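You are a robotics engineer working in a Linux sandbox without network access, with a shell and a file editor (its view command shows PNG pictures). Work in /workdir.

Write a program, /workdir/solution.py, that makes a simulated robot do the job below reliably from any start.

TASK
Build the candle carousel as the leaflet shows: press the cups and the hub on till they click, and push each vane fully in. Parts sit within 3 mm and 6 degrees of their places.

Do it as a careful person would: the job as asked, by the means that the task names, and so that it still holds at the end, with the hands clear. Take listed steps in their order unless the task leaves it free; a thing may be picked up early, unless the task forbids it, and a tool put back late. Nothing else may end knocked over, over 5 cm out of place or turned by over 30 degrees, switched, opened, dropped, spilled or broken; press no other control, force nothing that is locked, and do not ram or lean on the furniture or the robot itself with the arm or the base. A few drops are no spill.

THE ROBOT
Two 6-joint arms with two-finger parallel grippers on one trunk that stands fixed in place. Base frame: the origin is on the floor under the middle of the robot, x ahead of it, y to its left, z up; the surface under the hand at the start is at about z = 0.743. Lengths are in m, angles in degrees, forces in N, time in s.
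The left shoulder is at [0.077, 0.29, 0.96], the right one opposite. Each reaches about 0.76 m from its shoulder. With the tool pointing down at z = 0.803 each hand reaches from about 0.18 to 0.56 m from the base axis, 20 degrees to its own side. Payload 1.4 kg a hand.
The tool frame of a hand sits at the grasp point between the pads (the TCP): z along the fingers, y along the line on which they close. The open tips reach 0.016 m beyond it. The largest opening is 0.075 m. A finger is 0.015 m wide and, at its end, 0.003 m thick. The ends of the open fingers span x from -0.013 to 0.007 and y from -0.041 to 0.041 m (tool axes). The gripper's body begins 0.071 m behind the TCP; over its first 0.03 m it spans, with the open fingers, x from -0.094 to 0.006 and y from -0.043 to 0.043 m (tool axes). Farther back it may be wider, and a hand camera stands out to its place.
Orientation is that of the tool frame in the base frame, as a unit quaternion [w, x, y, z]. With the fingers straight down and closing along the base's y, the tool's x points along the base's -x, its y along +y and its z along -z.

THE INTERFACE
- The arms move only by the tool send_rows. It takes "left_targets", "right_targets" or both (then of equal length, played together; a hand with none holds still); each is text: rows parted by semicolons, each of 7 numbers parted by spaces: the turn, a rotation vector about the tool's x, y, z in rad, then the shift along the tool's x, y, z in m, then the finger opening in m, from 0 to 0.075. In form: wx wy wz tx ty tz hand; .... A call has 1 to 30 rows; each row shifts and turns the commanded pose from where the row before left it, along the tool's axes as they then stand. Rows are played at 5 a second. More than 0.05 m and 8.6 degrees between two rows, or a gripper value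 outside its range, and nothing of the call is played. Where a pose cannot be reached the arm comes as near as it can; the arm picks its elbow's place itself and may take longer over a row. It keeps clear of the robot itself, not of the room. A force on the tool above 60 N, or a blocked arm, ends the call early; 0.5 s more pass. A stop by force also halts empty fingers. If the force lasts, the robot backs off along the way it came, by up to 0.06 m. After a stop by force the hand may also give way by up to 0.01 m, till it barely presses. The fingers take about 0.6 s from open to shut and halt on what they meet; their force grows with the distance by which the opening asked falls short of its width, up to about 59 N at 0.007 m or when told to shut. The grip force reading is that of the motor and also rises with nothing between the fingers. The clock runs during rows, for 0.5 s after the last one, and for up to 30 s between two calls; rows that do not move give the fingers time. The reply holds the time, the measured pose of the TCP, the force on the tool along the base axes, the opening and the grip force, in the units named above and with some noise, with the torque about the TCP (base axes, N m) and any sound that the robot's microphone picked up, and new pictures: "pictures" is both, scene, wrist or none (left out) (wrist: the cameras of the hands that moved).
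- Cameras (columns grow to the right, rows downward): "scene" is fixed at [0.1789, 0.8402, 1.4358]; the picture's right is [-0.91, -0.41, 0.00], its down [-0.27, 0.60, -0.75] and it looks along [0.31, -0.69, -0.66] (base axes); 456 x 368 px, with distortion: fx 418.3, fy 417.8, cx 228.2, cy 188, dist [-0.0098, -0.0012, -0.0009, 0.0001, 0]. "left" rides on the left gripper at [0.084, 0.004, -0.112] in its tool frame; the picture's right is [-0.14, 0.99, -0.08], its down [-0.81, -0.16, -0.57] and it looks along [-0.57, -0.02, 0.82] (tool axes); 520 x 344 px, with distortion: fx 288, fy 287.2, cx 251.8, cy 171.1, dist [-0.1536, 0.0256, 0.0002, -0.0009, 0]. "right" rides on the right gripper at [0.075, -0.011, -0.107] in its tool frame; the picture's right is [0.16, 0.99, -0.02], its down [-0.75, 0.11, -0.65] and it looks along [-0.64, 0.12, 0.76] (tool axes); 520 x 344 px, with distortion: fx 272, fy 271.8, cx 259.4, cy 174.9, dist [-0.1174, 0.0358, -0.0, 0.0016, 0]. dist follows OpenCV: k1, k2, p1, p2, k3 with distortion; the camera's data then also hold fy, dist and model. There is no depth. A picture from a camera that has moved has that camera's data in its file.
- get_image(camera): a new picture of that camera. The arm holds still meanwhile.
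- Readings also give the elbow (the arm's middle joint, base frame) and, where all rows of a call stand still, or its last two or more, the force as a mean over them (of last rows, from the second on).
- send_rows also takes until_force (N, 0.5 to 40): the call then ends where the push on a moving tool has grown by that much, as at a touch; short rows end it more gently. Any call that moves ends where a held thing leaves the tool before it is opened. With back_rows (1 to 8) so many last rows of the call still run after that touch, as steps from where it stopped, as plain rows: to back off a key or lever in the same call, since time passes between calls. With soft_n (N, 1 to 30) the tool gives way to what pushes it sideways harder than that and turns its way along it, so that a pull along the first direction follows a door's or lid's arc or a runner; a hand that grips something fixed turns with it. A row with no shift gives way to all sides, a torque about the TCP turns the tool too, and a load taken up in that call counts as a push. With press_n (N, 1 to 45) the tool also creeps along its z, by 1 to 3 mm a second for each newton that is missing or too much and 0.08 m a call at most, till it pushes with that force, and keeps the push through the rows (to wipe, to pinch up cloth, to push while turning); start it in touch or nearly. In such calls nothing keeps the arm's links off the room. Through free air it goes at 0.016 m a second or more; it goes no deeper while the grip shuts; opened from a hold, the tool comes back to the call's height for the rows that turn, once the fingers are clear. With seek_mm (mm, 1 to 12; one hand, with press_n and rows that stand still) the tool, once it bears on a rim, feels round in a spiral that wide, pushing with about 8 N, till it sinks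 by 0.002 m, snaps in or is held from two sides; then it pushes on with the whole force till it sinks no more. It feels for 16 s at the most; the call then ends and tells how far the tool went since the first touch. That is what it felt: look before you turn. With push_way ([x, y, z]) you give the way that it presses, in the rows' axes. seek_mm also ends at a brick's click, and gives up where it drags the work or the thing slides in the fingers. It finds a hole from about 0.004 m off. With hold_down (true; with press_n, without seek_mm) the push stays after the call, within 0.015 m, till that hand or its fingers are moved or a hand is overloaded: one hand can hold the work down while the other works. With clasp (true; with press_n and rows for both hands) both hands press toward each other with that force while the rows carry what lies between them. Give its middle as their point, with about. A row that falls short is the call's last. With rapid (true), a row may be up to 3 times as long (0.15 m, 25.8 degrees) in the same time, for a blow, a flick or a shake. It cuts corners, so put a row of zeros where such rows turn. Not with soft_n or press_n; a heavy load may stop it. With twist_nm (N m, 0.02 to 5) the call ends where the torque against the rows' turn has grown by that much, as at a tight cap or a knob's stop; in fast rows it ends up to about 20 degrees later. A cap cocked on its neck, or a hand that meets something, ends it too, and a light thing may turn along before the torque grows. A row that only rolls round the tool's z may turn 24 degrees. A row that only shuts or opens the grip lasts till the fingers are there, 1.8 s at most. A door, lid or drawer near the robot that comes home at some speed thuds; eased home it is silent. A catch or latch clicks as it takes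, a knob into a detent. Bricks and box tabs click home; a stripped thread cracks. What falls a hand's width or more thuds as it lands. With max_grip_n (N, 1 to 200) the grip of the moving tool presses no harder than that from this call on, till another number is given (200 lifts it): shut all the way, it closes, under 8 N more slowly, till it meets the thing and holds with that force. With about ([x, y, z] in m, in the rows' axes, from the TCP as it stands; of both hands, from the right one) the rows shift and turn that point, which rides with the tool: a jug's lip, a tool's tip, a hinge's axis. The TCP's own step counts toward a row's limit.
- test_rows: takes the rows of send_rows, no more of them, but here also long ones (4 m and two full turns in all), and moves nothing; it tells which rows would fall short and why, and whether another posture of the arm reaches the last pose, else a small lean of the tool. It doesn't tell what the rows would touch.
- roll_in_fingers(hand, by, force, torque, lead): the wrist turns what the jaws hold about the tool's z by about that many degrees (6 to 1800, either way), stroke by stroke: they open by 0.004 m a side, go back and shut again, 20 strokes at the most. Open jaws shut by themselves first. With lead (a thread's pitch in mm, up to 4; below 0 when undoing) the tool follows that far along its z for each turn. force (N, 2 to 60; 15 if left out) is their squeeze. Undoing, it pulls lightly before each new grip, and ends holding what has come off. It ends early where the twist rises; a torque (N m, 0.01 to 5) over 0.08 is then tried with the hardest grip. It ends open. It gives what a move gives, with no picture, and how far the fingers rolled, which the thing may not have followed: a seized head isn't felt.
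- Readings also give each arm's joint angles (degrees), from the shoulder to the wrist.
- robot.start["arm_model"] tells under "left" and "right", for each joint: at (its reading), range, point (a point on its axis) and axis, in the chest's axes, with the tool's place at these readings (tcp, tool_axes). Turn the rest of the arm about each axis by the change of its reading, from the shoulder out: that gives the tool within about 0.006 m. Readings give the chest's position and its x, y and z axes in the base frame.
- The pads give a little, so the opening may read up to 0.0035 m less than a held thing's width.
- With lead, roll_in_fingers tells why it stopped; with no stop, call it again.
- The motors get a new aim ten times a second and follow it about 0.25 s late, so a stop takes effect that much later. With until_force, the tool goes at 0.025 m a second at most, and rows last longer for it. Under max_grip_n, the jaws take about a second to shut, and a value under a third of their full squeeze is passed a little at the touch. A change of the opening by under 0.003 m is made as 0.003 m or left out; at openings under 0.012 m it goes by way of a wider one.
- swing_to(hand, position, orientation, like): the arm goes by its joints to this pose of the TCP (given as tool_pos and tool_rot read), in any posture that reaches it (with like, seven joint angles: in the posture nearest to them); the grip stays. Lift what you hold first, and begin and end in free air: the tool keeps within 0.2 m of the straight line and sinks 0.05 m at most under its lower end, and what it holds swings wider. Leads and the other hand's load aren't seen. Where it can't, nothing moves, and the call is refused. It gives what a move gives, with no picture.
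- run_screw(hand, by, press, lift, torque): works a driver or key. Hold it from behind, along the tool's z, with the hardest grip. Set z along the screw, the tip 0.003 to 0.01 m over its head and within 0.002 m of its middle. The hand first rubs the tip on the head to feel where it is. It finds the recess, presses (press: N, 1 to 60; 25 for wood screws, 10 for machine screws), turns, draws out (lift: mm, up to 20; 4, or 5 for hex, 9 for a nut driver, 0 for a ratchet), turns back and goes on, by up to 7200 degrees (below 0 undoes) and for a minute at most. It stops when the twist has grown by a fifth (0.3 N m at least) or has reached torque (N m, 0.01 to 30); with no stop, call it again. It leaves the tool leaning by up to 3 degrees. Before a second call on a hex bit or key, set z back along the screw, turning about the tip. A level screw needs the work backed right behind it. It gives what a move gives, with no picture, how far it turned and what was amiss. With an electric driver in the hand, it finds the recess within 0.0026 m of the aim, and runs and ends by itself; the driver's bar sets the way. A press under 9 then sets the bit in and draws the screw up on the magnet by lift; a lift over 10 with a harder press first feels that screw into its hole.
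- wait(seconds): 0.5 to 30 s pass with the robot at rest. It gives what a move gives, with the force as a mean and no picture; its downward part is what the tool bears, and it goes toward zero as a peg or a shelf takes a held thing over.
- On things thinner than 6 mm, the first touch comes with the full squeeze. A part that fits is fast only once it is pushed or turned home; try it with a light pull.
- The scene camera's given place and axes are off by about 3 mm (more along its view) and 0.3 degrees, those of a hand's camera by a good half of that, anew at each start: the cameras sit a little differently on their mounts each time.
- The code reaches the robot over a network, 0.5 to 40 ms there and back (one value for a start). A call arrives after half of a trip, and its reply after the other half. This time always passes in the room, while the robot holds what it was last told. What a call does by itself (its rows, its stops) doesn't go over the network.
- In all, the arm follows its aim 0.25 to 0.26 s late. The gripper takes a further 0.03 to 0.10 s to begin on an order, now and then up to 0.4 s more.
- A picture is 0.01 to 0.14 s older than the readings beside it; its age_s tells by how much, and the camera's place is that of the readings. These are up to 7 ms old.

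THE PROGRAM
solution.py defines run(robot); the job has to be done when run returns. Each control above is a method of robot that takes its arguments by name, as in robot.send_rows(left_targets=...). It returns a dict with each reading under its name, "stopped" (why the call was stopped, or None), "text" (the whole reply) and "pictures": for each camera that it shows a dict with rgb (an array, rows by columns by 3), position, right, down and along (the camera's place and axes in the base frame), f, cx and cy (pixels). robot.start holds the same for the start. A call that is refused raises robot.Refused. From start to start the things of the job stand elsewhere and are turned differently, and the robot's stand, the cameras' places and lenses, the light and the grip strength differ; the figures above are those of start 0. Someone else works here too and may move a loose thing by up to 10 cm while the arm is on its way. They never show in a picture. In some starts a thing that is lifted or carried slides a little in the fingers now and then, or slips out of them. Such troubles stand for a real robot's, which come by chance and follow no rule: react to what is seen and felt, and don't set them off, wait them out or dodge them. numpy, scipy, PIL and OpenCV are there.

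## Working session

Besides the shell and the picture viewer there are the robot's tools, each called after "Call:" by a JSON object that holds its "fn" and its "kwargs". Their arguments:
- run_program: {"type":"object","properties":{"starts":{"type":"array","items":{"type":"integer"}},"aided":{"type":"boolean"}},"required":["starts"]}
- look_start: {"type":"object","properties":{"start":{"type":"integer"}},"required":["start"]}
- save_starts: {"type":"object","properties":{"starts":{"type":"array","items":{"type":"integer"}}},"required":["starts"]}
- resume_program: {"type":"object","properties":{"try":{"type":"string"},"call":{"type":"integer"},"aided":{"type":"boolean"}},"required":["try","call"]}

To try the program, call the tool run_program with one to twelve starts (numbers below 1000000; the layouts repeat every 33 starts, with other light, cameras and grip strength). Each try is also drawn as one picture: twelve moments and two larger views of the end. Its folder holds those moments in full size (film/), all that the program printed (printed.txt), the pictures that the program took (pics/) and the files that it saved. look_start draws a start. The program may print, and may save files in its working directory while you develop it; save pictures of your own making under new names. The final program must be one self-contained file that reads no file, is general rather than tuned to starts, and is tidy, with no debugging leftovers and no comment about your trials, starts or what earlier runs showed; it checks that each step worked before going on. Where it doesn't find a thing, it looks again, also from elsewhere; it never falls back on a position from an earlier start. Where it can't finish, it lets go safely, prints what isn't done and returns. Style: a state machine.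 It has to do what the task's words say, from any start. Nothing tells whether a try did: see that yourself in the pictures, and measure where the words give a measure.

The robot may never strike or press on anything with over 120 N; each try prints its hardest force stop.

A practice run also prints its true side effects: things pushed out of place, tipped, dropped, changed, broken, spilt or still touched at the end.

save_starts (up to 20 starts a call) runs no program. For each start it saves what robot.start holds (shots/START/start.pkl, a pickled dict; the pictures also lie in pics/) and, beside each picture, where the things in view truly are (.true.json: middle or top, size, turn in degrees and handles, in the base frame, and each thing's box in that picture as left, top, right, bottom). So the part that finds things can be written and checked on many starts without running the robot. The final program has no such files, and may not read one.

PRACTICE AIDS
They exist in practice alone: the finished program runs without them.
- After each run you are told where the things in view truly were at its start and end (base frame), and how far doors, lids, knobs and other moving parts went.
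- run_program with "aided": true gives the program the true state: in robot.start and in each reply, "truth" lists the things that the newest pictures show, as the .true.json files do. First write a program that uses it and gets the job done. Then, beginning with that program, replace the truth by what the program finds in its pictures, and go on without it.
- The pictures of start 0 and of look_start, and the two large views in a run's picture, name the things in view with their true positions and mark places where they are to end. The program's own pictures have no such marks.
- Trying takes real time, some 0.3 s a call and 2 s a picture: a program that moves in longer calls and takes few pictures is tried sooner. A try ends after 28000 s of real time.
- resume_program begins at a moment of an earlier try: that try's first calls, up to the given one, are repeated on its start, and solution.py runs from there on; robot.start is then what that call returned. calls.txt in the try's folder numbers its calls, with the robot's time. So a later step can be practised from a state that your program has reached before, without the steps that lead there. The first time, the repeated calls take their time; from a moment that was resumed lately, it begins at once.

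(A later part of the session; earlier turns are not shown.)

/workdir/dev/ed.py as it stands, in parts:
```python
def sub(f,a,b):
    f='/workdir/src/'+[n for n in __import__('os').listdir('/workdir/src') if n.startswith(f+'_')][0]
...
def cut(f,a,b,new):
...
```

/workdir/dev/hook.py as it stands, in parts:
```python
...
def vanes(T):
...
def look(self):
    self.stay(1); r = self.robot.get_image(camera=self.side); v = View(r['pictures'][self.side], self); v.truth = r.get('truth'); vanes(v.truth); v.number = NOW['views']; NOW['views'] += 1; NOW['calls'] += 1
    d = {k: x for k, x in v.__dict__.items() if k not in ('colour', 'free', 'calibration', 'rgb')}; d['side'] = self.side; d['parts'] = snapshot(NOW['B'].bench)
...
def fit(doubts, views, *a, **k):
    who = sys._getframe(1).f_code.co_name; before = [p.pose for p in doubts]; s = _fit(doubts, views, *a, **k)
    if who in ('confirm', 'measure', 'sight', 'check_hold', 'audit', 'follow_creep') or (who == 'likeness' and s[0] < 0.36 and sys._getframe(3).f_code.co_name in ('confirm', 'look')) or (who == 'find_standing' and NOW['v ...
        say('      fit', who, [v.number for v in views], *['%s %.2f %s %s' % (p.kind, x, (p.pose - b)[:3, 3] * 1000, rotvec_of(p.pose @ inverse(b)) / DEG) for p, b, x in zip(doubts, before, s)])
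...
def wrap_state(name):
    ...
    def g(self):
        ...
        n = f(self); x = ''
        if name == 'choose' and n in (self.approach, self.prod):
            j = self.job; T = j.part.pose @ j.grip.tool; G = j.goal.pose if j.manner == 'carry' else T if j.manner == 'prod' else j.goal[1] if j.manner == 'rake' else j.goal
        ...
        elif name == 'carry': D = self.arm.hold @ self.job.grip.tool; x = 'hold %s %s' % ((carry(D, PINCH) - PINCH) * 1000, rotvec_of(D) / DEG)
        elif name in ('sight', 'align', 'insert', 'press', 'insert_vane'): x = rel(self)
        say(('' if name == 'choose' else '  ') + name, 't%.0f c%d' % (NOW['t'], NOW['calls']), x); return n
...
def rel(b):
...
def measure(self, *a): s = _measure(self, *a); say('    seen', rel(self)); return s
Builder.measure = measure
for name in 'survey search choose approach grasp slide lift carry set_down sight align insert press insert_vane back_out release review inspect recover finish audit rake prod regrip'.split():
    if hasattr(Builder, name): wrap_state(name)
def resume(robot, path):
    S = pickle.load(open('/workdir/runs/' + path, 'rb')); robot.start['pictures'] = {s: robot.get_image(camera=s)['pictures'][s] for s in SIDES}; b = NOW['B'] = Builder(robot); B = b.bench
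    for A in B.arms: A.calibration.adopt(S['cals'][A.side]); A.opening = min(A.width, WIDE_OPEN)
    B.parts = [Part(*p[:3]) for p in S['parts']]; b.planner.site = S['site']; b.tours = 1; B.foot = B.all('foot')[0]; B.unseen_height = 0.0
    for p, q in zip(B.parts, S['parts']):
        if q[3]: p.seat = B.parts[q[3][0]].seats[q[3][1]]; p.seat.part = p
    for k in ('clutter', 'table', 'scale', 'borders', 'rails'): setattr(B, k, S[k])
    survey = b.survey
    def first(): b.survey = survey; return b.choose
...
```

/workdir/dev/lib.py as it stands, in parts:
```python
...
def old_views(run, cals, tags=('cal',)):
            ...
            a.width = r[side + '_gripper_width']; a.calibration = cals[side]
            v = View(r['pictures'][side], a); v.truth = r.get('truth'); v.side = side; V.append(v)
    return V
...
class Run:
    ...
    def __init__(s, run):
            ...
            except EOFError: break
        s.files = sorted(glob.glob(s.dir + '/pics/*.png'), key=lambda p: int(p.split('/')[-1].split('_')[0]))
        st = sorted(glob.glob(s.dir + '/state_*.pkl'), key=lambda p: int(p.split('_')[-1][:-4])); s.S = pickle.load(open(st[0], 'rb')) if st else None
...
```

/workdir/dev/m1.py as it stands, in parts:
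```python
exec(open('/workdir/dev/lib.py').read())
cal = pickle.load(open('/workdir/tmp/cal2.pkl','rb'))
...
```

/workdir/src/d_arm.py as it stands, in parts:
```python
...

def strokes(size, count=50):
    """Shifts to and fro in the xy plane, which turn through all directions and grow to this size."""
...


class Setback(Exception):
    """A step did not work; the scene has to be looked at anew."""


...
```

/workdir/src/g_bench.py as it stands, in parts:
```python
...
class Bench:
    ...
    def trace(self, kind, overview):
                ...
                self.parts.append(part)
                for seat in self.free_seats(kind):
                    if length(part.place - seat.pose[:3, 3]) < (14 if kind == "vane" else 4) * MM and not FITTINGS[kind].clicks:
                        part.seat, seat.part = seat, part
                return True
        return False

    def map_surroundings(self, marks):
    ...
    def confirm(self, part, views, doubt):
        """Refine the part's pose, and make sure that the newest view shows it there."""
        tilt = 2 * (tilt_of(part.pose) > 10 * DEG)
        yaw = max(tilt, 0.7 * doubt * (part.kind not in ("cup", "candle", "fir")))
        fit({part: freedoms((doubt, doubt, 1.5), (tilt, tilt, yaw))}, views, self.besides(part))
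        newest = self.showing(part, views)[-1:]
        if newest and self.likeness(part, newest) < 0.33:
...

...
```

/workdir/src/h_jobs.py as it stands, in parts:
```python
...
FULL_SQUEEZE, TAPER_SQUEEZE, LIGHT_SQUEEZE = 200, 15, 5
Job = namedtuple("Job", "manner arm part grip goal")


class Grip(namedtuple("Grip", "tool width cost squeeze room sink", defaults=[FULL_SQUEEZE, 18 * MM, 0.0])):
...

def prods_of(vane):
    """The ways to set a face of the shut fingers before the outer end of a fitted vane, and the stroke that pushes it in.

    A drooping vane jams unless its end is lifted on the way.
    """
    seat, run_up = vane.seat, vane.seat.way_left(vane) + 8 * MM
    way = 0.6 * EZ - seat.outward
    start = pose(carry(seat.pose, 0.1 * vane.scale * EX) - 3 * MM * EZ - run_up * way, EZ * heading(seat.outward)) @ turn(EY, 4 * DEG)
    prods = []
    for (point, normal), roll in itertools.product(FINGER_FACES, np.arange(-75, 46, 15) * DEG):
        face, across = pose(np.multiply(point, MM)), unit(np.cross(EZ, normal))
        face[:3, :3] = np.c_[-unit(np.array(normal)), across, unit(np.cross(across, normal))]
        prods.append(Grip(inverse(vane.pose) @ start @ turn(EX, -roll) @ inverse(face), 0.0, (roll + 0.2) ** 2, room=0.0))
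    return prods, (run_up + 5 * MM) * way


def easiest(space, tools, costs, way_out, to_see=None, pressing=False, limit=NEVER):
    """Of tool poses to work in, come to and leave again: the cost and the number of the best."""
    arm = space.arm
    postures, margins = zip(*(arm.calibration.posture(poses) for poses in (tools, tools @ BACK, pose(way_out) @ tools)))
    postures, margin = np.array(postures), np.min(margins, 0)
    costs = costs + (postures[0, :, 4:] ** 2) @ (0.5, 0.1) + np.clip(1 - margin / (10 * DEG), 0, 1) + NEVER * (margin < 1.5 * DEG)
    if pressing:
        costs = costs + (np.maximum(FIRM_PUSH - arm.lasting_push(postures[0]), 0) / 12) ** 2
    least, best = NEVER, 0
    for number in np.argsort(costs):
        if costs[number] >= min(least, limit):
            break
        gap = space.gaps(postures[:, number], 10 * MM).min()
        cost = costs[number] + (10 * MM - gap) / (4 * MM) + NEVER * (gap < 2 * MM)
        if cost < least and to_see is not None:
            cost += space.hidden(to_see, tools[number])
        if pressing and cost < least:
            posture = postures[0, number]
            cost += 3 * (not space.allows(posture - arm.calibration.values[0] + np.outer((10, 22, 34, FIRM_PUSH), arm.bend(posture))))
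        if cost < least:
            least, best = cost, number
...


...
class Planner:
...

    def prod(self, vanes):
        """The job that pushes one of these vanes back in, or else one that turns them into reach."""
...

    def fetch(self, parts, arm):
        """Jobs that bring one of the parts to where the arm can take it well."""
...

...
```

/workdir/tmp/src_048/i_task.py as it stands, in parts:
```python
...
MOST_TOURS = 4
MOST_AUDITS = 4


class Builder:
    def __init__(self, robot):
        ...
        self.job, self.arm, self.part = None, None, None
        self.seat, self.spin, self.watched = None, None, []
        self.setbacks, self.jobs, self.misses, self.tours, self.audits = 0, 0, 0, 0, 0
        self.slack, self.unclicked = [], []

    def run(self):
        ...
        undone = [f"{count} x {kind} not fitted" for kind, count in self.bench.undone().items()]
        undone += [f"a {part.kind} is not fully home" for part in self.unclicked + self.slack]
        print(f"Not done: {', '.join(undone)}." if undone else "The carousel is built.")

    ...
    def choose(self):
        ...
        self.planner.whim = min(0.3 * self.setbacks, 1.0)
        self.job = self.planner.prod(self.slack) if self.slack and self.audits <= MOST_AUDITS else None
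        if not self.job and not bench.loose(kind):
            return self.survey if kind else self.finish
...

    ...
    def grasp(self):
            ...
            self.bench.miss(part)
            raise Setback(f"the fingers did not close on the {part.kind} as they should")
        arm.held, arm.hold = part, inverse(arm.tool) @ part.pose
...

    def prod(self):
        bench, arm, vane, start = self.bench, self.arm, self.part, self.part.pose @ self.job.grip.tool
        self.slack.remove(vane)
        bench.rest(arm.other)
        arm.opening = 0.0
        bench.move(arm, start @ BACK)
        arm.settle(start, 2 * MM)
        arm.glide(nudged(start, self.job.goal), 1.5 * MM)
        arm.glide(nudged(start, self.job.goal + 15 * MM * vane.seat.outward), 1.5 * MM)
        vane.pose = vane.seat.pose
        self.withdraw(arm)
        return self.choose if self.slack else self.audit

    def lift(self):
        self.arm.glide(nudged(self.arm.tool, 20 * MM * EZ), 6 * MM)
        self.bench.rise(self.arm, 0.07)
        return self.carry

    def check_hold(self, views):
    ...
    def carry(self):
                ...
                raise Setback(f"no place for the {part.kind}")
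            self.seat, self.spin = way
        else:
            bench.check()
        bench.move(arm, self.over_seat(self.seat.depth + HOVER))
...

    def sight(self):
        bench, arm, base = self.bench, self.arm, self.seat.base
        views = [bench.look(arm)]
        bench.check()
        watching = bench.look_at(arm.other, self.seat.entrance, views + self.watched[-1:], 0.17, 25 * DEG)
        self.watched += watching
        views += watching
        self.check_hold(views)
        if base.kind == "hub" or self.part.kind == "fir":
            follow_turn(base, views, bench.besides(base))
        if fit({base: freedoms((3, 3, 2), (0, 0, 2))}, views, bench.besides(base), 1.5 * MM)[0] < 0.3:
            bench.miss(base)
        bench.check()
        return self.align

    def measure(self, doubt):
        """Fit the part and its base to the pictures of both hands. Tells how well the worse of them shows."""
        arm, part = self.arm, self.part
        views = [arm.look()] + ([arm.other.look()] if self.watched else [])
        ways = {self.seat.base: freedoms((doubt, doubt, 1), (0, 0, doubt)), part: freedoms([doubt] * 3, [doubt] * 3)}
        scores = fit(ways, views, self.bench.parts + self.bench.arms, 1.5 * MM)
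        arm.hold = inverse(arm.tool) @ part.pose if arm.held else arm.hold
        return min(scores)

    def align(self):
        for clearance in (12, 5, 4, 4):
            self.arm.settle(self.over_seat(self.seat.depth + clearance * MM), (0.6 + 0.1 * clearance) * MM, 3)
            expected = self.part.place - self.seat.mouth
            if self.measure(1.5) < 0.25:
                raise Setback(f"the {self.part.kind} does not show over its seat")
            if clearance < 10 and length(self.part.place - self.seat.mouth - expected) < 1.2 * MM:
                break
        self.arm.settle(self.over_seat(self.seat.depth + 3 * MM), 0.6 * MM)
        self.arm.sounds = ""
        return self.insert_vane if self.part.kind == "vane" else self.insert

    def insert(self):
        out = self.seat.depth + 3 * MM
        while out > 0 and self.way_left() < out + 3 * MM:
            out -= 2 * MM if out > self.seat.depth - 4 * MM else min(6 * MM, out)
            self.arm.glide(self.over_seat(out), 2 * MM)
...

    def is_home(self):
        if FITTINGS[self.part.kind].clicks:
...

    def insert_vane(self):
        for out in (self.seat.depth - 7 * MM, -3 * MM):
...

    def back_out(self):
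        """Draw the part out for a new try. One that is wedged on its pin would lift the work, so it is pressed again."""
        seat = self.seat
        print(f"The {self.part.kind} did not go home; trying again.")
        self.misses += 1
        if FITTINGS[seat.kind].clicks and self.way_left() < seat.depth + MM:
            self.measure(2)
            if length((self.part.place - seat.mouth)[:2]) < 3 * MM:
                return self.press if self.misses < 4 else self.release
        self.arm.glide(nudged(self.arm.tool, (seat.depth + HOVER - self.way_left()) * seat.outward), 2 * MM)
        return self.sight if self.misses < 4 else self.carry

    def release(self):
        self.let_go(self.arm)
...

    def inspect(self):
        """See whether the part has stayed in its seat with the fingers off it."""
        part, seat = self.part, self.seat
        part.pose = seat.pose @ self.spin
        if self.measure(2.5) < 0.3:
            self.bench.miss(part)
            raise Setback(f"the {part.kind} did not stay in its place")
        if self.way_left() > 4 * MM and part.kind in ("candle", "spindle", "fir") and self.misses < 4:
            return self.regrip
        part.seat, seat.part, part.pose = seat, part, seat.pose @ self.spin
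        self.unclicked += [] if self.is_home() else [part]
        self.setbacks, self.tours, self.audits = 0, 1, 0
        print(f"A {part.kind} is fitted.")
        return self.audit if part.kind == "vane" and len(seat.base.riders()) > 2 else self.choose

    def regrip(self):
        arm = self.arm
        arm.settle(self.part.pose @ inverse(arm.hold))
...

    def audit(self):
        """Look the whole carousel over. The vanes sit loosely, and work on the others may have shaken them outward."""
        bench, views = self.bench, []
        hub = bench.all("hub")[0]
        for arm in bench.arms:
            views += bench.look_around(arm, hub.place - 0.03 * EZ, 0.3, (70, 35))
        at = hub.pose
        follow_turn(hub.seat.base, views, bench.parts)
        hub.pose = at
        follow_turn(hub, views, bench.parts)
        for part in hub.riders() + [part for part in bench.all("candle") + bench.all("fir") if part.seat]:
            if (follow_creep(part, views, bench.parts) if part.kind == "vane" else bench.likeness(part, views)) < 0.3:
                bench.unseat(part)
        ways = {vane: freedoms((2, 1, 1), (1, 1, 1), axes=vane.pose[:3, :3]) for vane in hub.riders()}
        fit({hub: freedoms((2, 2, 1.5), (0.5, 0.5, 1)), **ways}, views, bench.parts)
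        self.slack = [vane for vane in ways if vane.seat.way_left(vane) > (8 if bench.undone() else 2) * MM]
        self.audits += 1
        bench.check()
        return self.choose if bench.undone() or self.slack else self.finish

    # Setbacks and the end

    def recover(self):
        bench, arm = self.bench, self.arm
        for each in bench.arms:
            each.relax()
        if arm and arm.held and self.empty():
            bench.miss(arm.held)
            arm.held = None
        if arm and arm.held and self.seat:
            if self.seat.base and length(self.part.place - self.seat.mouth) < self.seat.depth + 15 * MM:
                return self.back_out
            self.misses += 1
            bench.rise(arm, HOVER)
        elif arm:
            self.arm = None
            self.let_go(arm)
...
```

```bash
cd /workdir/dev && cat > cf.py <<'E'
from lib import *
import re
kind=sys.argv[1]
for run in sys.argv[2:]:
    R=Run(run); n=0
    for l in open(R.dir+'/dev.txt'):
        m=re.search(r'fit confirm \[(\d+), (\d+), (\d+)\] '+kind,l)
        if not m or n>2: continue
        n+=1; ids=[int(x) for x in m.groups()]; V=[R[i] for i in ids]; out=[]
        for z,g in ((1.5,0),(1.5,0.02),(0.7,0.03)):
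            P=R.parts(ids[0]); p=min((p for p in P if p.kind==kind),key=lambda p:length(p.middle()-V[-1].tool[:3,3])); p0=p.place; s0=p.scale
            for k,d in ((1,4),(2,3),(3,2)):
                p.scale=s0; s=fit({p:freedoms((d,d,z),(0,0,0.7*d*(kind in('vane','hub'))),growth=g)},V[:k],[q for q in P if q is not p])[0]
            out.append('%s %.3f %.2f'%(((p.place-p0)*1000).round(1),p.scale/s0,s))
        print(run[-3:],ids[0],*out,sep=' | ')
E
OMP_NUM_THREADS=1 python3 cf.py cup 048_start{99,100,101,102,103,104,105,106}
```

```text
t99 | 33 | [ 0.9 -0.3 -1.2] 1.000 0.54 | [ 0.3  0.2 -0.3] 0.992 0.54 | [ 0.1  0.4 -0. ] 0.989 0.54
t99 | 44 | [ 1.1  2.2 -2. ] 1.000 0.58 | [ 0.   1.  -0.1] 0.985 0.59 | [-0.1  1.1  0. ] 0.980 0.60
t99 | 55 | [ 1.7  0.2 -2.7] 1.000 0.66 | [ 0.5  0.1 -1. ] 0.990 0.66 | [-0.   0.  -0.2] 0.985 0.66
100 | 28 | [-0.1 -0.3  1. ] 1.000 0.59 | [-0.4 -0.5  1.5] 0.997 0.60 | [ 0.1 -0.   0.6] 1.002 0.60
100 | 40 | [ 1.6 -0.5 -2.3] 1.000 0.62 | [-0.  -0.4 -0.4] 0.985 0.63 | [-0.2 -0.4 -0.1] 0.983 0.64
100 | 55 | [ 3.2  1.4 -3.3] 1.000 0.61 | [ 1.3  0.8 -1. ] 0.983 0.61 | [ 0.6  0.6 -0.2] 0.978 0.61
101 | 40 | [ 3.2  0.3 -2. ] 1.000 0.62 | [ 1.9  0.2 -0.5] 0.990 0.61 | [ 1.5  0.2 -0.1] 0.987 0.62
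101 | 51 | [ 2.7  0.5 -3.2] 1.000 0.61 | [ 0.9  0.4 -1.1] 0.986 0.60 | [ 0.2  0.3 -0.2] 0.980 0.60
101 | 60 | [ 2.5 -0.  -1.9] 1.000 0.52 | [ 1.  -0.1 -0.4] 0.989 0.52 | [ 0.5 -0.1 -0. ] 0.986 0.52
102 | 28 | [ 1.1 -0.2 -2.7] 1.000 0.61 | [-0.3  0.1 -1. ] 0.989 0.61 | [-0.9  0.3 -0.2] 0.984 0.61
102 | 39 | [ 0.  -0.3 -1.5] 1.000 0.61 | [-0.8  0.1 -0.5] 0.994 0.61 | [-1.1  0.3 -0. ] 0.991 0.61
102 | 54 | [-0.8  0.6  1.2] 1.000 0.68 | [-0.7  0.2  0.5] 1.004 0.68 | [-0.6  0.   0.2] 1.004 0.66
103 | 42 | [-0.9 -0.3  1.1] 1.000 0.64 | [-0.6  0.3  0.4] 1.006 0.64 | [-0.4  0.6  0.1] 1.010 0.64
103 | 54 | [ 0.9  2.7 -1.4] 1.000 0.54 | [ 1.1  2.4 -1.7] 1.002 0.53 | [ 0.5  3.2 -0.6] 0.995 0.53
103 | 65 | [-0.3  0.2  0.3] 1.000 0.64 | [-0.3  0.3  0.5] 1.005 0.65 | [-0.1  0.3  0.2] 1.005 0.65
104 | 28 | [-0.  -0.2 -0.6] 1.000 0.67 | [-0.2 -0.  -0.4] 0.998 0.66 | [-0.4  0.1 -0.1] 0.997 0.66
104 | 35 | [-0.1 -0.  -0.7] 1.000 0.59 | [-0.1 -0.1 -0.6] 0.998 0.59 | [-0.3 -0.5 -0.2] 0.995 0.59
104 | 42 | [ 0.3 -0.7 -1.2] 1.000 0.65 | [ 0.2 -0.5 -0.9] 0.996 0.64 | [-0.3 -0.2 -0.3] 0.992 0.65
105 | 28 | [ 0.9 -1.1 -1.4] 1.000 0.53 | [ 0.2 -0.5 -0.6] 0.994 0.53 | [-0.1 -0.2 -0.1] 0.991 0.52
105 | 35 | [-2.  -0.9  1.7] 1.000 0.52 | [-1.3 -0.5  1. ] 1.007 0.52 | [-0.8 -0.2  0.4] 1.012 0.52
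105 | 47 | [-0.2 -1.4  0.3] 1.000 0.58 | [-0.2 -1.4  0.4] 1.001 0.58 | [ 0.  -1.4  0.1] 1.002 0.58
106 | 28 | [-0.6  1.8  1.5] 1.000 0.65 | [0.2 0.8 0.2] 1.011 0.65 | [ 0.4  0.6 -0. ] 1.013 0.65
106 | 40 | [ 1.8  0.8 -2.1] 1.000 0.65 | [ 0.8  0.4 -0.8] 0.991 0.65 | [ 0.3  0.2 -0.2] 0.984 0.66
106 | 69 | [-0.3  1.1 -0.8] 1.000 0.69 | [-0.6  0.9 -0.4] 0.998 0.70 | [-0.9  0.8 -0.1] 0.995 0.69
```

```bash
cd /workdir/dev && grep -h "PROD\|ROUND" ../runs/051_start106/dev.txt | head -8; cat pl.py pv.py | head -70; ls ../tmp/scene*.pkl | wc -l
```

```text
ROUND 7 0.5 (1, 1, 0)
PROD right -103 left 2.4
PROD right -43 left 8.5
PROD left 17 left 12.3
PROD left 77 left 6.3
PROD left 137 left 2.4
PROD left -163 left 9.9
ROUND 8 0.3 (1, 0)
from lib import *
def bench_of(s):
    S = pickle.load(open(f'/workdir/tmp/scene{s}.pkl', 'rb')); B = Bench(FakeRobot(s%33))
    for A in B.arms: A.calibration.adopt(S['cals'][A.side])
    B.parts = [Part(*p) for p in S['parts']]; B.foot = B.parts[0]; B.unseen_height = 0; B.table = B.parts[0].place[2]; B.scale = B.parts[0].scale; B.map_surroundings(S['marks'])
    return B
def pitch(T): return np.arccos(np.clip(-T[2,2],-1,1))/DEG
def play(s,B,P):
    t=time.time(); out=[]
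    for n in range(70):
        if not B.undone(): break
        j=P.next_job(next(iter(B.undone())))
        if j is None: out.append('STUCK %s'%[p.place[:2] for p in B.loose(next(iter(B.undone())))]); break
        tag=j.arm.side[0].upper()+j.part.kind[:3]+'%d'%round(pitch(j.grip.tool))
        if j.manner=='carry':
            c,_,sp=seating(B.space(j.arm,[j.part],True),j.goal,[j.grip]); j.part.pose=j.goal.pose@sp; j.part.shifts+=1
            if j.goal.base: j.part.seat=j.goal; j.goal.part=j.part
            out.append(('' if j.goal.base else '>')+tag+(':%.1f'%c if c>1 else ''))
        else:
            if j.manner=='rake': j=j._replace(goal=j.goal[1])
            D=j.goal@inverse(j.part.pose); out.append('[%s %s%d]'%(tag,'r' if not j.grip.opening else '',round(length(j.goal[:3,3]-j.part.place)*1000+rotvec_of(D)[2]/DEG))); j.part.pose=j.goal
    print(s,P.site,'n',n,'%ds'%(time.time()-t),' '.join(out),flush=True)
    if not B.undone():
        V=B.all('vane'); o=[]
        while V:
            j=P.prod(V)
            if not j or j.manner!='prod': o.append('SPIN' if j else 'STUCK'); break
            V.remove(j.part); o.append('%s%d:%.1f'%(j.arm.side[0],pitch(j.part.pose@j.grip.tool)+.5,j.grip.cost))
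        print('   prods',*o)
if __name__=='__main__':
  for s in map(int,sys.argv[1:]): B=bench_of(s); play(s,B,Planner(B))
from pl import *
# vane phase only, on scenes made from the truth files of all layouts
def vane_bench(s):
    T=truth(s); V=[t for t in T if 'vane' in t['name']]; F=[t for t in T if 'foot' in t['name']][0]; k=V[0]['size'][0]*10
    B=Bench(FakeRobot(s)); B.table=V[0]['centre'][2]-16*MM; B.scale=k; B.unseen_height=0; B.foot=Part('foot',pose([*F['centre'][:2],B.table]),k)
    B.parts=[B.foot]+[Part('vane',pose(t['centre'],EZ*t['yaw']*DEG)@pose(-0.05*k*EX),k) for t in V]
    B.parts+=[Part(n,pose([*t['centre'][:2],B.table]),k) for t in T for n in ('cup','fir','spindle','red candle') if n in t['name'] for n in [n.split()[-1]]]
    B.map_surroundings(np.random.rand(20,3)+5); P=Planner(B); P.site=P.choose_site(); B.foot.pose=pose([*P.site,B.table]); B.parts=B.parts[:7]
    for kind in list(FITTINGS)[:-1]:
        for seat in B.free_seats(kind): p=Part(kind,seat.pose,k); p.seat=seat; seat.part=p; B.parts.append(p)
    return B,P
if __name__=='__main__':
  for s in map(int,sys.argv[1:]): play(s,*vane_bench(s))
20
```

```bash
cd /workdir/dev && cat > _e.py <<'E'
from ed import *
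cut('d','def strokes(','class Setback','''def strokes(size, count, turning):
    """Shifts to and fro in the xy plane, which turn by an angle each row and grow to this size."""
    steps = np.arange(count)
    return ring(turning * steps, np.interp(steps, (0, count - 5, count - 1), (0.25, 1, 0)) * size * np.sin(0.8 * steps))


''')
# ---- pokes
sub('h','''Job = namedtuple("Job", "manner arm part grip goal")
''','''Job = namedtuple("Job", "manner arm part grip goal")
Prod = namedtuple("Prod", "arm vane start stroke")
''')
cut('h','def prods_of(vane):','def easiest(','''def prods_of(vane):
    """Poses that set a face of the shut fingers before the outer end of a fitted vane, their costs, and the stroke that pushes it in.

    A drooping vane jams unless its end is lifted on the way.
    """
    seat, run_up = vane.seat, max(vane.seat.way_left(vane), 0) + 9 * MM
    way = 0.5 * EZ - seat.outward
    start = pose(carry(seat.pose, 0.1 * vane.scale * EX) - 3 * MM * EZ - run_up * way, EZ * heading(seat.outward)) @ turn(EY, 4 * DEG)
    rolls, tools = np.arange(-75, 46, 15) * DEG, []
    for point, normal in FINGER_FACES:
        face, across = pose(np.multiply(point, MM)), unit(np.cross(EZ, normal))
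        face[:3, :3] = np.c_[-unit(np.array(normal)), across, unit(np.cross(across, normal))]
        tools.append(start @ turn(EX, -rolls) @ inverse(face))
    return np.concatenate(tools), np.tile((rolls + 0.2) ** 2, len(tools)), (run_up + 7 * MM) * way


def clear_of_each_other(prods):
    (centres, radii), (others, sizes) = (prod.arm.balls_at(prod.arm.calibration.posture(prod.start)[0]) for prod in prods)
    return (length(centres[:, None] - others) - radii[:, None] - sizes).min() > ARM_GAP + 35 * MM


def fewest_touches(vanes, touches):
    """The cheapest choice among touches, each a cost and one or two prods, that serves the vanes as far as they can be reached."""
    if not vanes:
        return 0, []
    cost, rest = fewest_touches(vanes[1:], touches)
    choices = [(cost + 15, rest)]
    for extra, prods in touches:
        served = {prod.vane for prod in prods}
        if vanes[0] in served and served <= set(vanes):
            cost, rest = fewest_touches([vane for vane in vanes if vane not in served], touches)
            choices.append((cost + extra + 3, [prods] + rest))
    return min(choices, key=lambda choice: choice[0])


''')
cut('h','    def prod(self, vanes):','    def fetch(','''    def touches(self, vanes):
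        """The ways to push one of the vanes in with one hand, or two of them with both hands at once, with costs."""
        singles = []
        for arm in self.bench.arms:
            space = self.bench.space(arm, (), True).load(0)
            for vane in vanes:
                tools, costs, stroke = prods_of(vane)
                costs = costs + self.whim * self.bench.random.random(len(costs)) + NEVER * ~arm.reaches(pose(stroke) @ tools)
                cost, number = easiest(space, tools, costs, 0 * EZ)
                singles += [(cost, Prod(arm, vane, tools[number], stroke))] if cost < NEVER else []
        return [(cost, [prod]) for cost, prod in singles] + [
            (cost + more + 0.5 * one.vane.seat.outward @ two.vane.seat.outward, [one, two])
            for (cost, one), (more, two) in itertools.combinations(singles, 2)
            if one.arm is not two.arm and one.vane is not two.vane and clear_of_each_other([one, two])]

    def prod(self, vanes):
        """The job that pushes these vanes home, or else one that turns them into better reach."""
        hub, options = vanes[0].seat.base, []
        start = hub.pose
        for angle in np.array([0, 15, -15, 30, 90, -90]) * DEG:
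            hub.pose = start @ turn(EZ, angle)
            cost, touches = fewest_touches(vanes, self.touches(vanes))
            hub.pose = start
            if touches and all(cost + REGRIP < least for least, _ in options):
                job = cheapest(self.spin(hub, angle)) if angle else Job("prod", None, hub, None, touches)
                options += [(cost + REGRIP * bool(angle), job)] if job else []
        return cheapest(options)

''')
# ---- bench
sub('g','''        tilt = 2 * (tilt_of(part.pose) > 10 * DEG)
        yaw = max(tilt, 0.7 * doubt * (part.kind not in ("cup", "candle", "fir")))
        fit({part: freedoms((doubt, doubt, 1.5), (tilt, tilt, yaw))}, views, self.besides(part))
''','''        tilt, small = 2 * (tilt_of(part.pose) > 10 * DEG), part.kind in ("cup", "candle", "fir")
        fit({part: freedoms((doubt, doubt, 1.5), (tilt, tilt, max(tilt, 0.7 * doubt * (not small))), 0.025 * small)}, views, self.besides(part))
        part.scale = self.scale
''')
sub('g','''                for seat in self.free_seats(kind):
                    if length(part.place - seat.pose[:3, 3]) < (14 if kind == "vane" else 4) * MM and not FITTINGS[kind].clicks:
                        part.seat, seat.part = seat, part
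                return True
        return False
''','''                self.note_seat(part, views)
                return True
        return False

    def note_seat(self, part, views):
        """Count a part as fitted if the views show it in a seat."""
        for seat in self.free_seats(part.kind):
            if length(part.place - seat.pose[:3, 3]) < 25 * MM and not FITTINGS[part.kind].clicks:
                fit({seat.base: freedoms((4, 4, 1), (0, 0, 3))}, views, self.besides(seat.base))
                if length(part.place - seat.pose[:3, 3]) < (14 if part.kind == "vane" else 5) * MM:
                    part.seat, seat.part = seat, part
                    return
''')
# ---- task
sub('i','self.seat, self.spin, self.watched = None, None, []','self.seat, self.spin, self.watched, self.caught = None, None, [], False')
sub('i','self.slack, self.unclicked = [], []','self.slack, self.proud = [], []')
sub('i','for part in self.unclicked + self.slack]','for part in self.proud]')
sub('i','''        self.job = self.planner.prod(self.slack) if self.slack and self.audits <= MOST_AUDITS else None
''','''        self.job = self.planner.prod(self.slack) if self.slack else None
''')
sub('i','''raise Setback(f"the fingers did not close on the {part.kind} as they should")''','''raise Setback(f"the fingers closed to {arm.width / MM:.0f} mm, which does not suit the {part.kind}")''')
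cut('i','    def prod(self):','    def lift(','''    def prod(self):
        """Push vanes home. Any touch shakes the others outward while it lasts, so the touches are few and brief."""
        for prods in self.job.goal:
            self.bench.rest(prods[0].arm.other)
            leads = []
            for arm, vane, start, stroke in prods:
                arm.opening = 0.0
                self.bench.move(arm, start @ BACK)
                arm.settle(start, 2 * MM)
                leads.append(arm.leads(arm.calibration.posture(pose([stroke, stroke, stroke + 15 * MM * vane.seat.outward]) @ start)[0]))
            prods[0].arm.drive(*leads)
            for arm, vane, _, _ in prods:
                vane.pose = vane.seat.pose
                self.slack.remove(vane)
                self.withdraw(arm)
        return self.choose if self.slack else self.audit

''')
cut('i','    def sight(self):','    def is_home(','''    def sight(self):
        bench, arm, base = self.bench, self.arm, self.seat.base
        views = [bench.look(arm)]
        bench.check()
        self.caught, arm.claims = False, [arm.calibration.posture(self.over_seat(0))[0]]
        try:
            watching = bench.look_at(arm.other, self.seat.entrance, views + self.watched[-1:], 0.17, 25 * DEG)
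        finally:
            arm.claims = []
        self.watched += watching
        views += watching
        self.check_hold(views)
        if base.kind == "hub" or self.part.kind == "fir":
            follow_turn(base, views, bench.besides(base))
        if fit({base: freedoms((3, 3, 2), (0, 0, 2))}, views, bench.besides(base), 1.5 * MM)[0] < 0.3:
            bench.miss(base)
        bench.check()
        return self.align

    def measure(self, base_doubt, doubt):
        """Fit the part and its base to the pictures of both hands. Tells how well the part shows."""
        arm, part, base = self.arm, self.part, self.seat.base
        views = [arm.look()] + ([arm.other.look()] if self.watched else [])
        ways = {base: freedoms((base_doubt, base_doubt, 1), (0, 0, 0.3 if base.kind == "foot" else base_doubt)),
                part: freedoms([doubt] * 3, [doubt] * 3)}
        scores = fit(ways, views, self.bench.parts + self.bench.arms, 1.5 * MM)
        arm.hold = inverse(arm.tool) @ part.pose if arm.held else arm.hold
        return scores[1]

    def align(self):
        for clearance in (12, 5, 4, 4):
            self.arm.settle(self.over_seat(self.seat.depth + clearance * MM), (0.6 + 0.1 * clearance) * MM, 3)
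            expected = self.part.place - self.seat.mouth
            if self.measure(1.5, 1.5) < 0.25:
                raise Setback(f"the {self.part.kind} does not show over its seat")
            if clearance < 10 and length(self.part.place - self.seat.mouth - expected) < 1.2 * MM:
                break
        self.arm.settle(self.over_seat(self.seat.depth + 3 * MM), 0.6 * MM)
        self.arm.sounds = ""
        return self.insert

    def sway(self):
        """How far the part follows when it is drawn from side to side under a light push."""
        aside, places = ring(self.arm.bearing(self.part.place) + 90 * DEG), []
        for shifts in ((3, 6, 8), (5, 2, -1, -4, -6, -8), (0, 0)):
            self.arm.rub(self.over_seat(self.seat.depth), -LIGHT_PUSH * EZ, np.outer(shifts, aside * MM))
            places.append(self.part.place @ aside)
        return places[0] - places[1]

    def rub(self):
        shifts = strokes(5 * MM, 20, 0) if self.part.kind == "vane" else strokes(8.5 * MM, 50, 0.15)
        self.arm.rub(self.over_seat(self.way_left()), -LIGHT_PUSH * self.seat.outward, shifts @ self.seat.axes)

    def has_caught(self):
        """A cup hardly sinks before it clicks, but its stud keeps it from swaying. The hub gives way to a vane that has not gone in."""
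        if self.part.kind == "cup":
            return self.sway() < 4.5 * MM
        if self.part.kind == "vane":
            self.measure(3, 0.5)
        return self.way_left() < self.seat.depth - 4 * MM

    def insert(self):
        """Bring the part into the mouth of its seat, rubbing it about if it comes to stand on the rim."""
        self.arm.glide(self.over_seat(max(self.seat.depth - 8 * MM, 0)), 1.5 * MM)
        if not self.has_caught():
            self.rub()
            if not self.has_caught():
                return self.back_out
        self.caught = True
        return self.slide_in if self.part.kind == "vane" else self.lower

    def slide_in(self):
        self.arm.glide(self.over_seat(-3 * MM), 2 * MM)
        self.measure(3, 0.5)
        if self.way_left() > 5 * MM:
            self.rub()
            self.measure(3, 0.5)
        if self.way_left() > 10 * MM:
            return self.back_out
        self.arm.glide(self.over_seat(self.way_left() + MM), 1.5 * MM)
        return self.release

    def lower(self):
        arm, part = self.arm, self.part
        part.pose = nudged(part.pose, (self.seat.mouth - part.place) * (1, 1, 0))
        arm.hold = inverse(arm.tool) @ part.pose
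        out = self.way_left()
        while out > 0 and self.way_left() < out + 3 * MM:
            out = max(out - 6 * MM, 0)
            arm.glide(self.over_seat(out), 2 * MM)
        return self.press

''')
cut('i','    def insert_vane(self):','    def release(','''    def back_out(self):
        """Draw the part out for a new try, unless it sits on its pin and only has to be pressed again."""
        seat = self.seat
        print(f"The {self.part.kind} did not go home; trying again.")
        self.misses += 1
        if FITTINGS[seat.kind].clicks and self.caught and (self.is_home() or self.misses % 3 and self.has_caught()):
            return self.press
        self.caught = False
        self.arm.glide(nudged(self.arm.tool, (seat.depth + HOVER - self.way_left()) * seat.outward), 2 * MM)
        return self.sight if self.misses < 4 else self.carry

''')
sub('i','''            self.seat, self.spin = way
''','''            self.seat, self.spin = way
            self.setbacks += 1
''')
cut('i','    def inspect(self):','    def regrip(','''    def inspect(self):
        """See whether the part has stayed in its seat with the fingers off it."""
        bench, part, seat = self.bench, self.part, self.seat
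        if part.kind != "vane":
            part.pose = seat.pose @ self.spin
        if self.measure(2.5, 2.5) < 0.3 and not FITTINGS[part.kind].clicks:
            bench.confirm(part, bench.look_around(self.arm, part.middle(), 0.2, (50, 35)), 3)
        elif self.way_left() > 4 * MM and part.kind in ("candle", "spindle", "fir"):
            if self.misses < 4:
                return self.regrip
            self.proud.append(part)
        part.seat, seat.part, part.pose = seat, part, seat.pose @ self.spin
        self.setbacks, self.tours, self.audits = 0, 1, 0
        print(f"A {part.kind} is fitted.")
        return self.audit if part.kind == "vane" else self.choose

''')
cut('i','    def audit(self):','    # Setbacks and the end','''    def audit(self):
        """Look the fan over. Its vanes sit loosely, and work on the others shakes them outward, so at the end all are pushed home again."""
        bench, hub = self.bench, self.bench.all("hub")[0]
        views = [view for arm in bench.arms for view in bench.look_around(arm, hub.place - 0.03 * EZ, 0.3, (70, 35))]
        follow_turn(hub, views, bench.parts)
        for vane in hub.riders():
            if follow_creep(vane, views, bench.parts) < 0.3:
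                bench.unseat(vane)
        ways = {vane: freedoms((2, 1, 1), (1, 1, 1), axes=vane.pose[:3, :3]) for vane in hub.riders()}
        fit({hub: freedoms((2, 2, 1.5), (0.5, 0.5, 1)), **ways}, views, bench.parts)
        self.slack = [vane for vane in ways if vane.seat.way_left(vane) > (9 if bench.undone() else 3.8) * MM]
        self.proud = [part for part in self.proud if part.kind != "vane"] + self.slack
        self.audits += 1
        if self.audits > MOST_AUDITS:
            self.slack = []
        elif not bench.undone() and (self.slack or self.audits == 1):
            self.slack = list(ways)
        bench.check()
        return self.choose if bench.undone() or self.slack else self.sign_off

    def sign_off(self):
        """Make sure that nothing has been knocked out of its place under the fan."""
        bench, foot, hub = self.bench, self.bench.foot, self.bench.all("hub")[0]
        views = [view for arm in bench.arms for view in bench.look_around(arm, foot.place + 0.06 * EZ, 0.3, (35, 35))]
        at = hub.pose
        fit({foot: freedoms((8, 8, 1), (0, 0, 4))}, views, bench.besides(foot))
        follow_turn(hub.seat.base, views, bench.parts)
        hub.pose = at
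        for part in bench.all("candle") + bench.all("fir"):
            trial, showing = Part(part.kind, part.pose, part.scale), bench.showing(part, views)
            if showing and fit({trial: freedoms((3, 3, 1), (1, 1, 1))}, showing, bench.besides(part))[0] < 0.3:
                bench.unseat(part)
        bench.check()
        return self.finish

''')
sub('i','MOST_AUDITS = 4\n','MOST_AUDITS = 3\nLIGHT_PUSH = 1.5\n')
E
python3 _e.py
python3 - <<'E'
import re
p='/workdir/dev/hook.py'; s=open(p).read()
s=s.replace("insert press insert_vane back_out","insert press slide_in lower sign_off back_out").replace("'press', 'insert_vane')","'press', 'slide_in', 'lower')").replace("'audit', 'follow_creep')","'sign_off')")
s=s.replace("if name == 'choose' and n in (self.approach, self.prod):","if name == 'choose' and n == self.prod: x = 'PRODS ' + ' '.join('+'.join('%s%.0f' % (p.arm.side[0], heading(p.vane.seat.outward) / DEG) for p in t) for t in self.job.goal)\n        elif name == 'choose' and n == self.approach:")
s=s.replace("Builder.measure = measure\n","""Builder.measure = measure
_sway, _rub = Builder.sway, Builder.rub
def sway(self): r = rel(self); s = _sway(self); say('    sway %.1f' % (s * 1000), r); return s
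def rub(self): r = rel(self); _rub(self); say('    rub', r, rel(self))
Builder.sway, Builder.rub = sway, rub
_audit = Builder.audit
def audit(self):
    if 'truth' in self.bench.arms[0].robot.start: say('   scene'); vanes(self.bench.arms[0].robot.get_image(camera='scene').get('truth')); NOW['calls'] += 1
    return _audit(self)
Builder.audit = audit
""")
s=s.replace("v.truth = r.get('truth'); vanes(v.truth);","v.truth = r.get('truth');")
open(p,'w').write(s)
p='/workdir/dev/pl.py'; s=open(p).read()
i=s.index("        V=B.all('vane'); o=[]"); j=s.index("if __name__")
s=s[:i]+"""        V=B.all('vane'); o=[]; t=time.time()
        for n in range(4):
            j=P.prod(V)
            if not j: o.append('STUCK'); break
            if j.manner!='prod': o.append('SPIN%d'%round(rotvec_of(j.goal@inverse(j.part.pose))[2]/DEG)); j.part.pose=j.goal; continue
            for e in j.goal: o.append('+'.join('%s%d/%d'%(p.arm.side[0],heading(p.vane.seat.outward)/DEG,pitch(p.start)+.5) for p in e)); [V.remove(p.vane) for p in e]
            if not V: break
        print('   prods %ds'%(time.time()-t),*o)
"""+s[j:]
open(p,'w').write(s)
p='/workdir/dev/lib.py'; s=open(p).read()
s=s.replace("s.files = sorted(glob.glob(s.dir + '/pics/*.png'),","s.files = sorted((f for f in glob.glob(s.dir + '/pics/*.png') if 'scene' not in f),")
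open(p,'w').write(s)
E
(OMP_NUM_THREADS=1 python3 pv.py 0 1 5 8 9 > ../tmp/o1.txt 2>&1 &  OMP_NUM_THREADS=1 python3 pv.py 13 14 20 25 26 > ../tmp/o2.txt 2>&1; wait); cat ../tmp/o1.txt ../tmp/o2.txt | cut -c1-250
```

```text
0 [0.45 0.04] n 10 2s Lvan16 Lvan8 [Lhub29 30] Lvan16 [Lhub29 60] Lvan16 [Lhub29 60] Lvan16 [Lhub29 45] Lvan24
   prods 4s SPIN15 l89/20+r-90/20 l29/45+r-150/20 l149/13+r-30/45
1 [0.41 0.01] n 11 12s Lvan16 Lvan0:1.5 [Lvan35 117] Lvan32:1.7 [Lhub29 75] Lvan24 [Rhub29 60] Lvan24 [Lvan30 117] [Rhub29 60] Lvan24
   prods 2s l74/20+r-105/13 l14/45+r-165/13 l135/20+r-45/33
5 [0.46 0.03] n 14 15s Lvan16 [Lvan30 38] Lvan8 [Lvan45 97] [Lhub29 15] Lvan24 [Lhub29 60] Lvan24 [Lvan40 38] [Lhub29 60] Lvan24 [Lvan55 97] [Lhub29 60] Lvan24
   prods 4s SPIN15 l89/20+r-90/20 l29/45+r-150/20 l149/13+r-30/45
8 [ 0.4  -0.01] n 11 3s Lvan8 [Lhub29 30] Lvan8 [Rhub29 45] Lvan16 [Lhub29 60] Lvan16 [Lhub29 60] Lvan16 [Lhub29 60] Lvan16
   prods 2s l14/45+r-165/13 l74/20+r-105/13 l134/20+r-45/15
9 [ 0.36 -0.12] n 10 2s Lvan8 Rvan32 [Rhub29 45] Lvan8:1.4 [Rhub29 15] Lvan24 [Rhub29 60] Lvan24 [Rhub29 75] Lvan16
   prods 2s l14/45+r-165/13 l74/20+r-105/13 l135/13+r-45/15
13 [ 0.43 -0.03] n 14 17s Lvan8:1.0 [Lvan35 47] Lvan0:1.9 [Lvan50 107] [Lhub29 45] Lvan0:1.1 [Lhub29 45] Lvan16 [Lvan30 37] [Lhub29 45] Lvan24 [Lvan45 97] [Rhub29 60] Lvan24
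   prods 4s SPIN15 l89/20+r-90/20 l29/47+r-150/20 l150/13+r-30/47
14 [ 0.45 -0.08] n 12 11s Lvan8 [Rhub29 75] Lvan16:2.0 [Lvan40 106] Lvan24 [Rhub29 60] Lvan24 [Rhub37 90] Lvan8:1.1 [Lvan35 106] [Rhub29 30] Lvan24
   prods 4s SPIN15 l89/20+r-90/20 l29/45+r-150/13 l149/13+r-30/45
20 [ 0.42 -0.13] n 15 17s Lvan0 [Lvan35 46] [Rhub29 30] Lvan8 [Lvan50 116] [Rhub29 60] Lvan8 [Rhub29 45] Lvan16 [Lvan30 36] [Rhub29 60] Lvan24 [Lvan45 116] [Rhub29 60] Lvan24
   prods 3s SPIN15 l89/20+r-90/20 l29/45+r-150/13 l149/13+r-30/30
25 [ 0.44 -0.08] n 15 16s Lvan0:1.2 [Lvan35 38] [Rhub29 -15] Lvan8:1.3 [Lvan50 107] [Rhub29 45] Lvan8 [Rhub29 45] Lvan24:1.1 [Lvan35 38] [Rhub29 60] Lvan24 [Lvan50 107] [Rhub29 60] Lvan24
   prods 4s SPIN15 l89/20+r-90/20 l29/45+r-150/13 l150/13+r-30/30
26 [ 0.49 -0.03] n 14 13s Lvan8 [Lvan25 r55] Lvan8:1.1 [Lvan45 85] [Rhub37 30] Lvan16 [Rhub37 45] Lvan32:1.1 [Lvan60 95] [Rhub37 75] Lvan24 [Lvan45 35] [Rhub37 60] Lvan24
   prods 3s SPIN15 l104/20+r-75/33 l165/20+r-15/75 l44/45+r-135/13
```

```bash
cd /workdir && cat src/*.py dev/hook.py > solution.py && python3 -c "import ast;ast.parse(open('solution.py').read())" && cp -r src tmp/src_053
```

```text
(no output)
```

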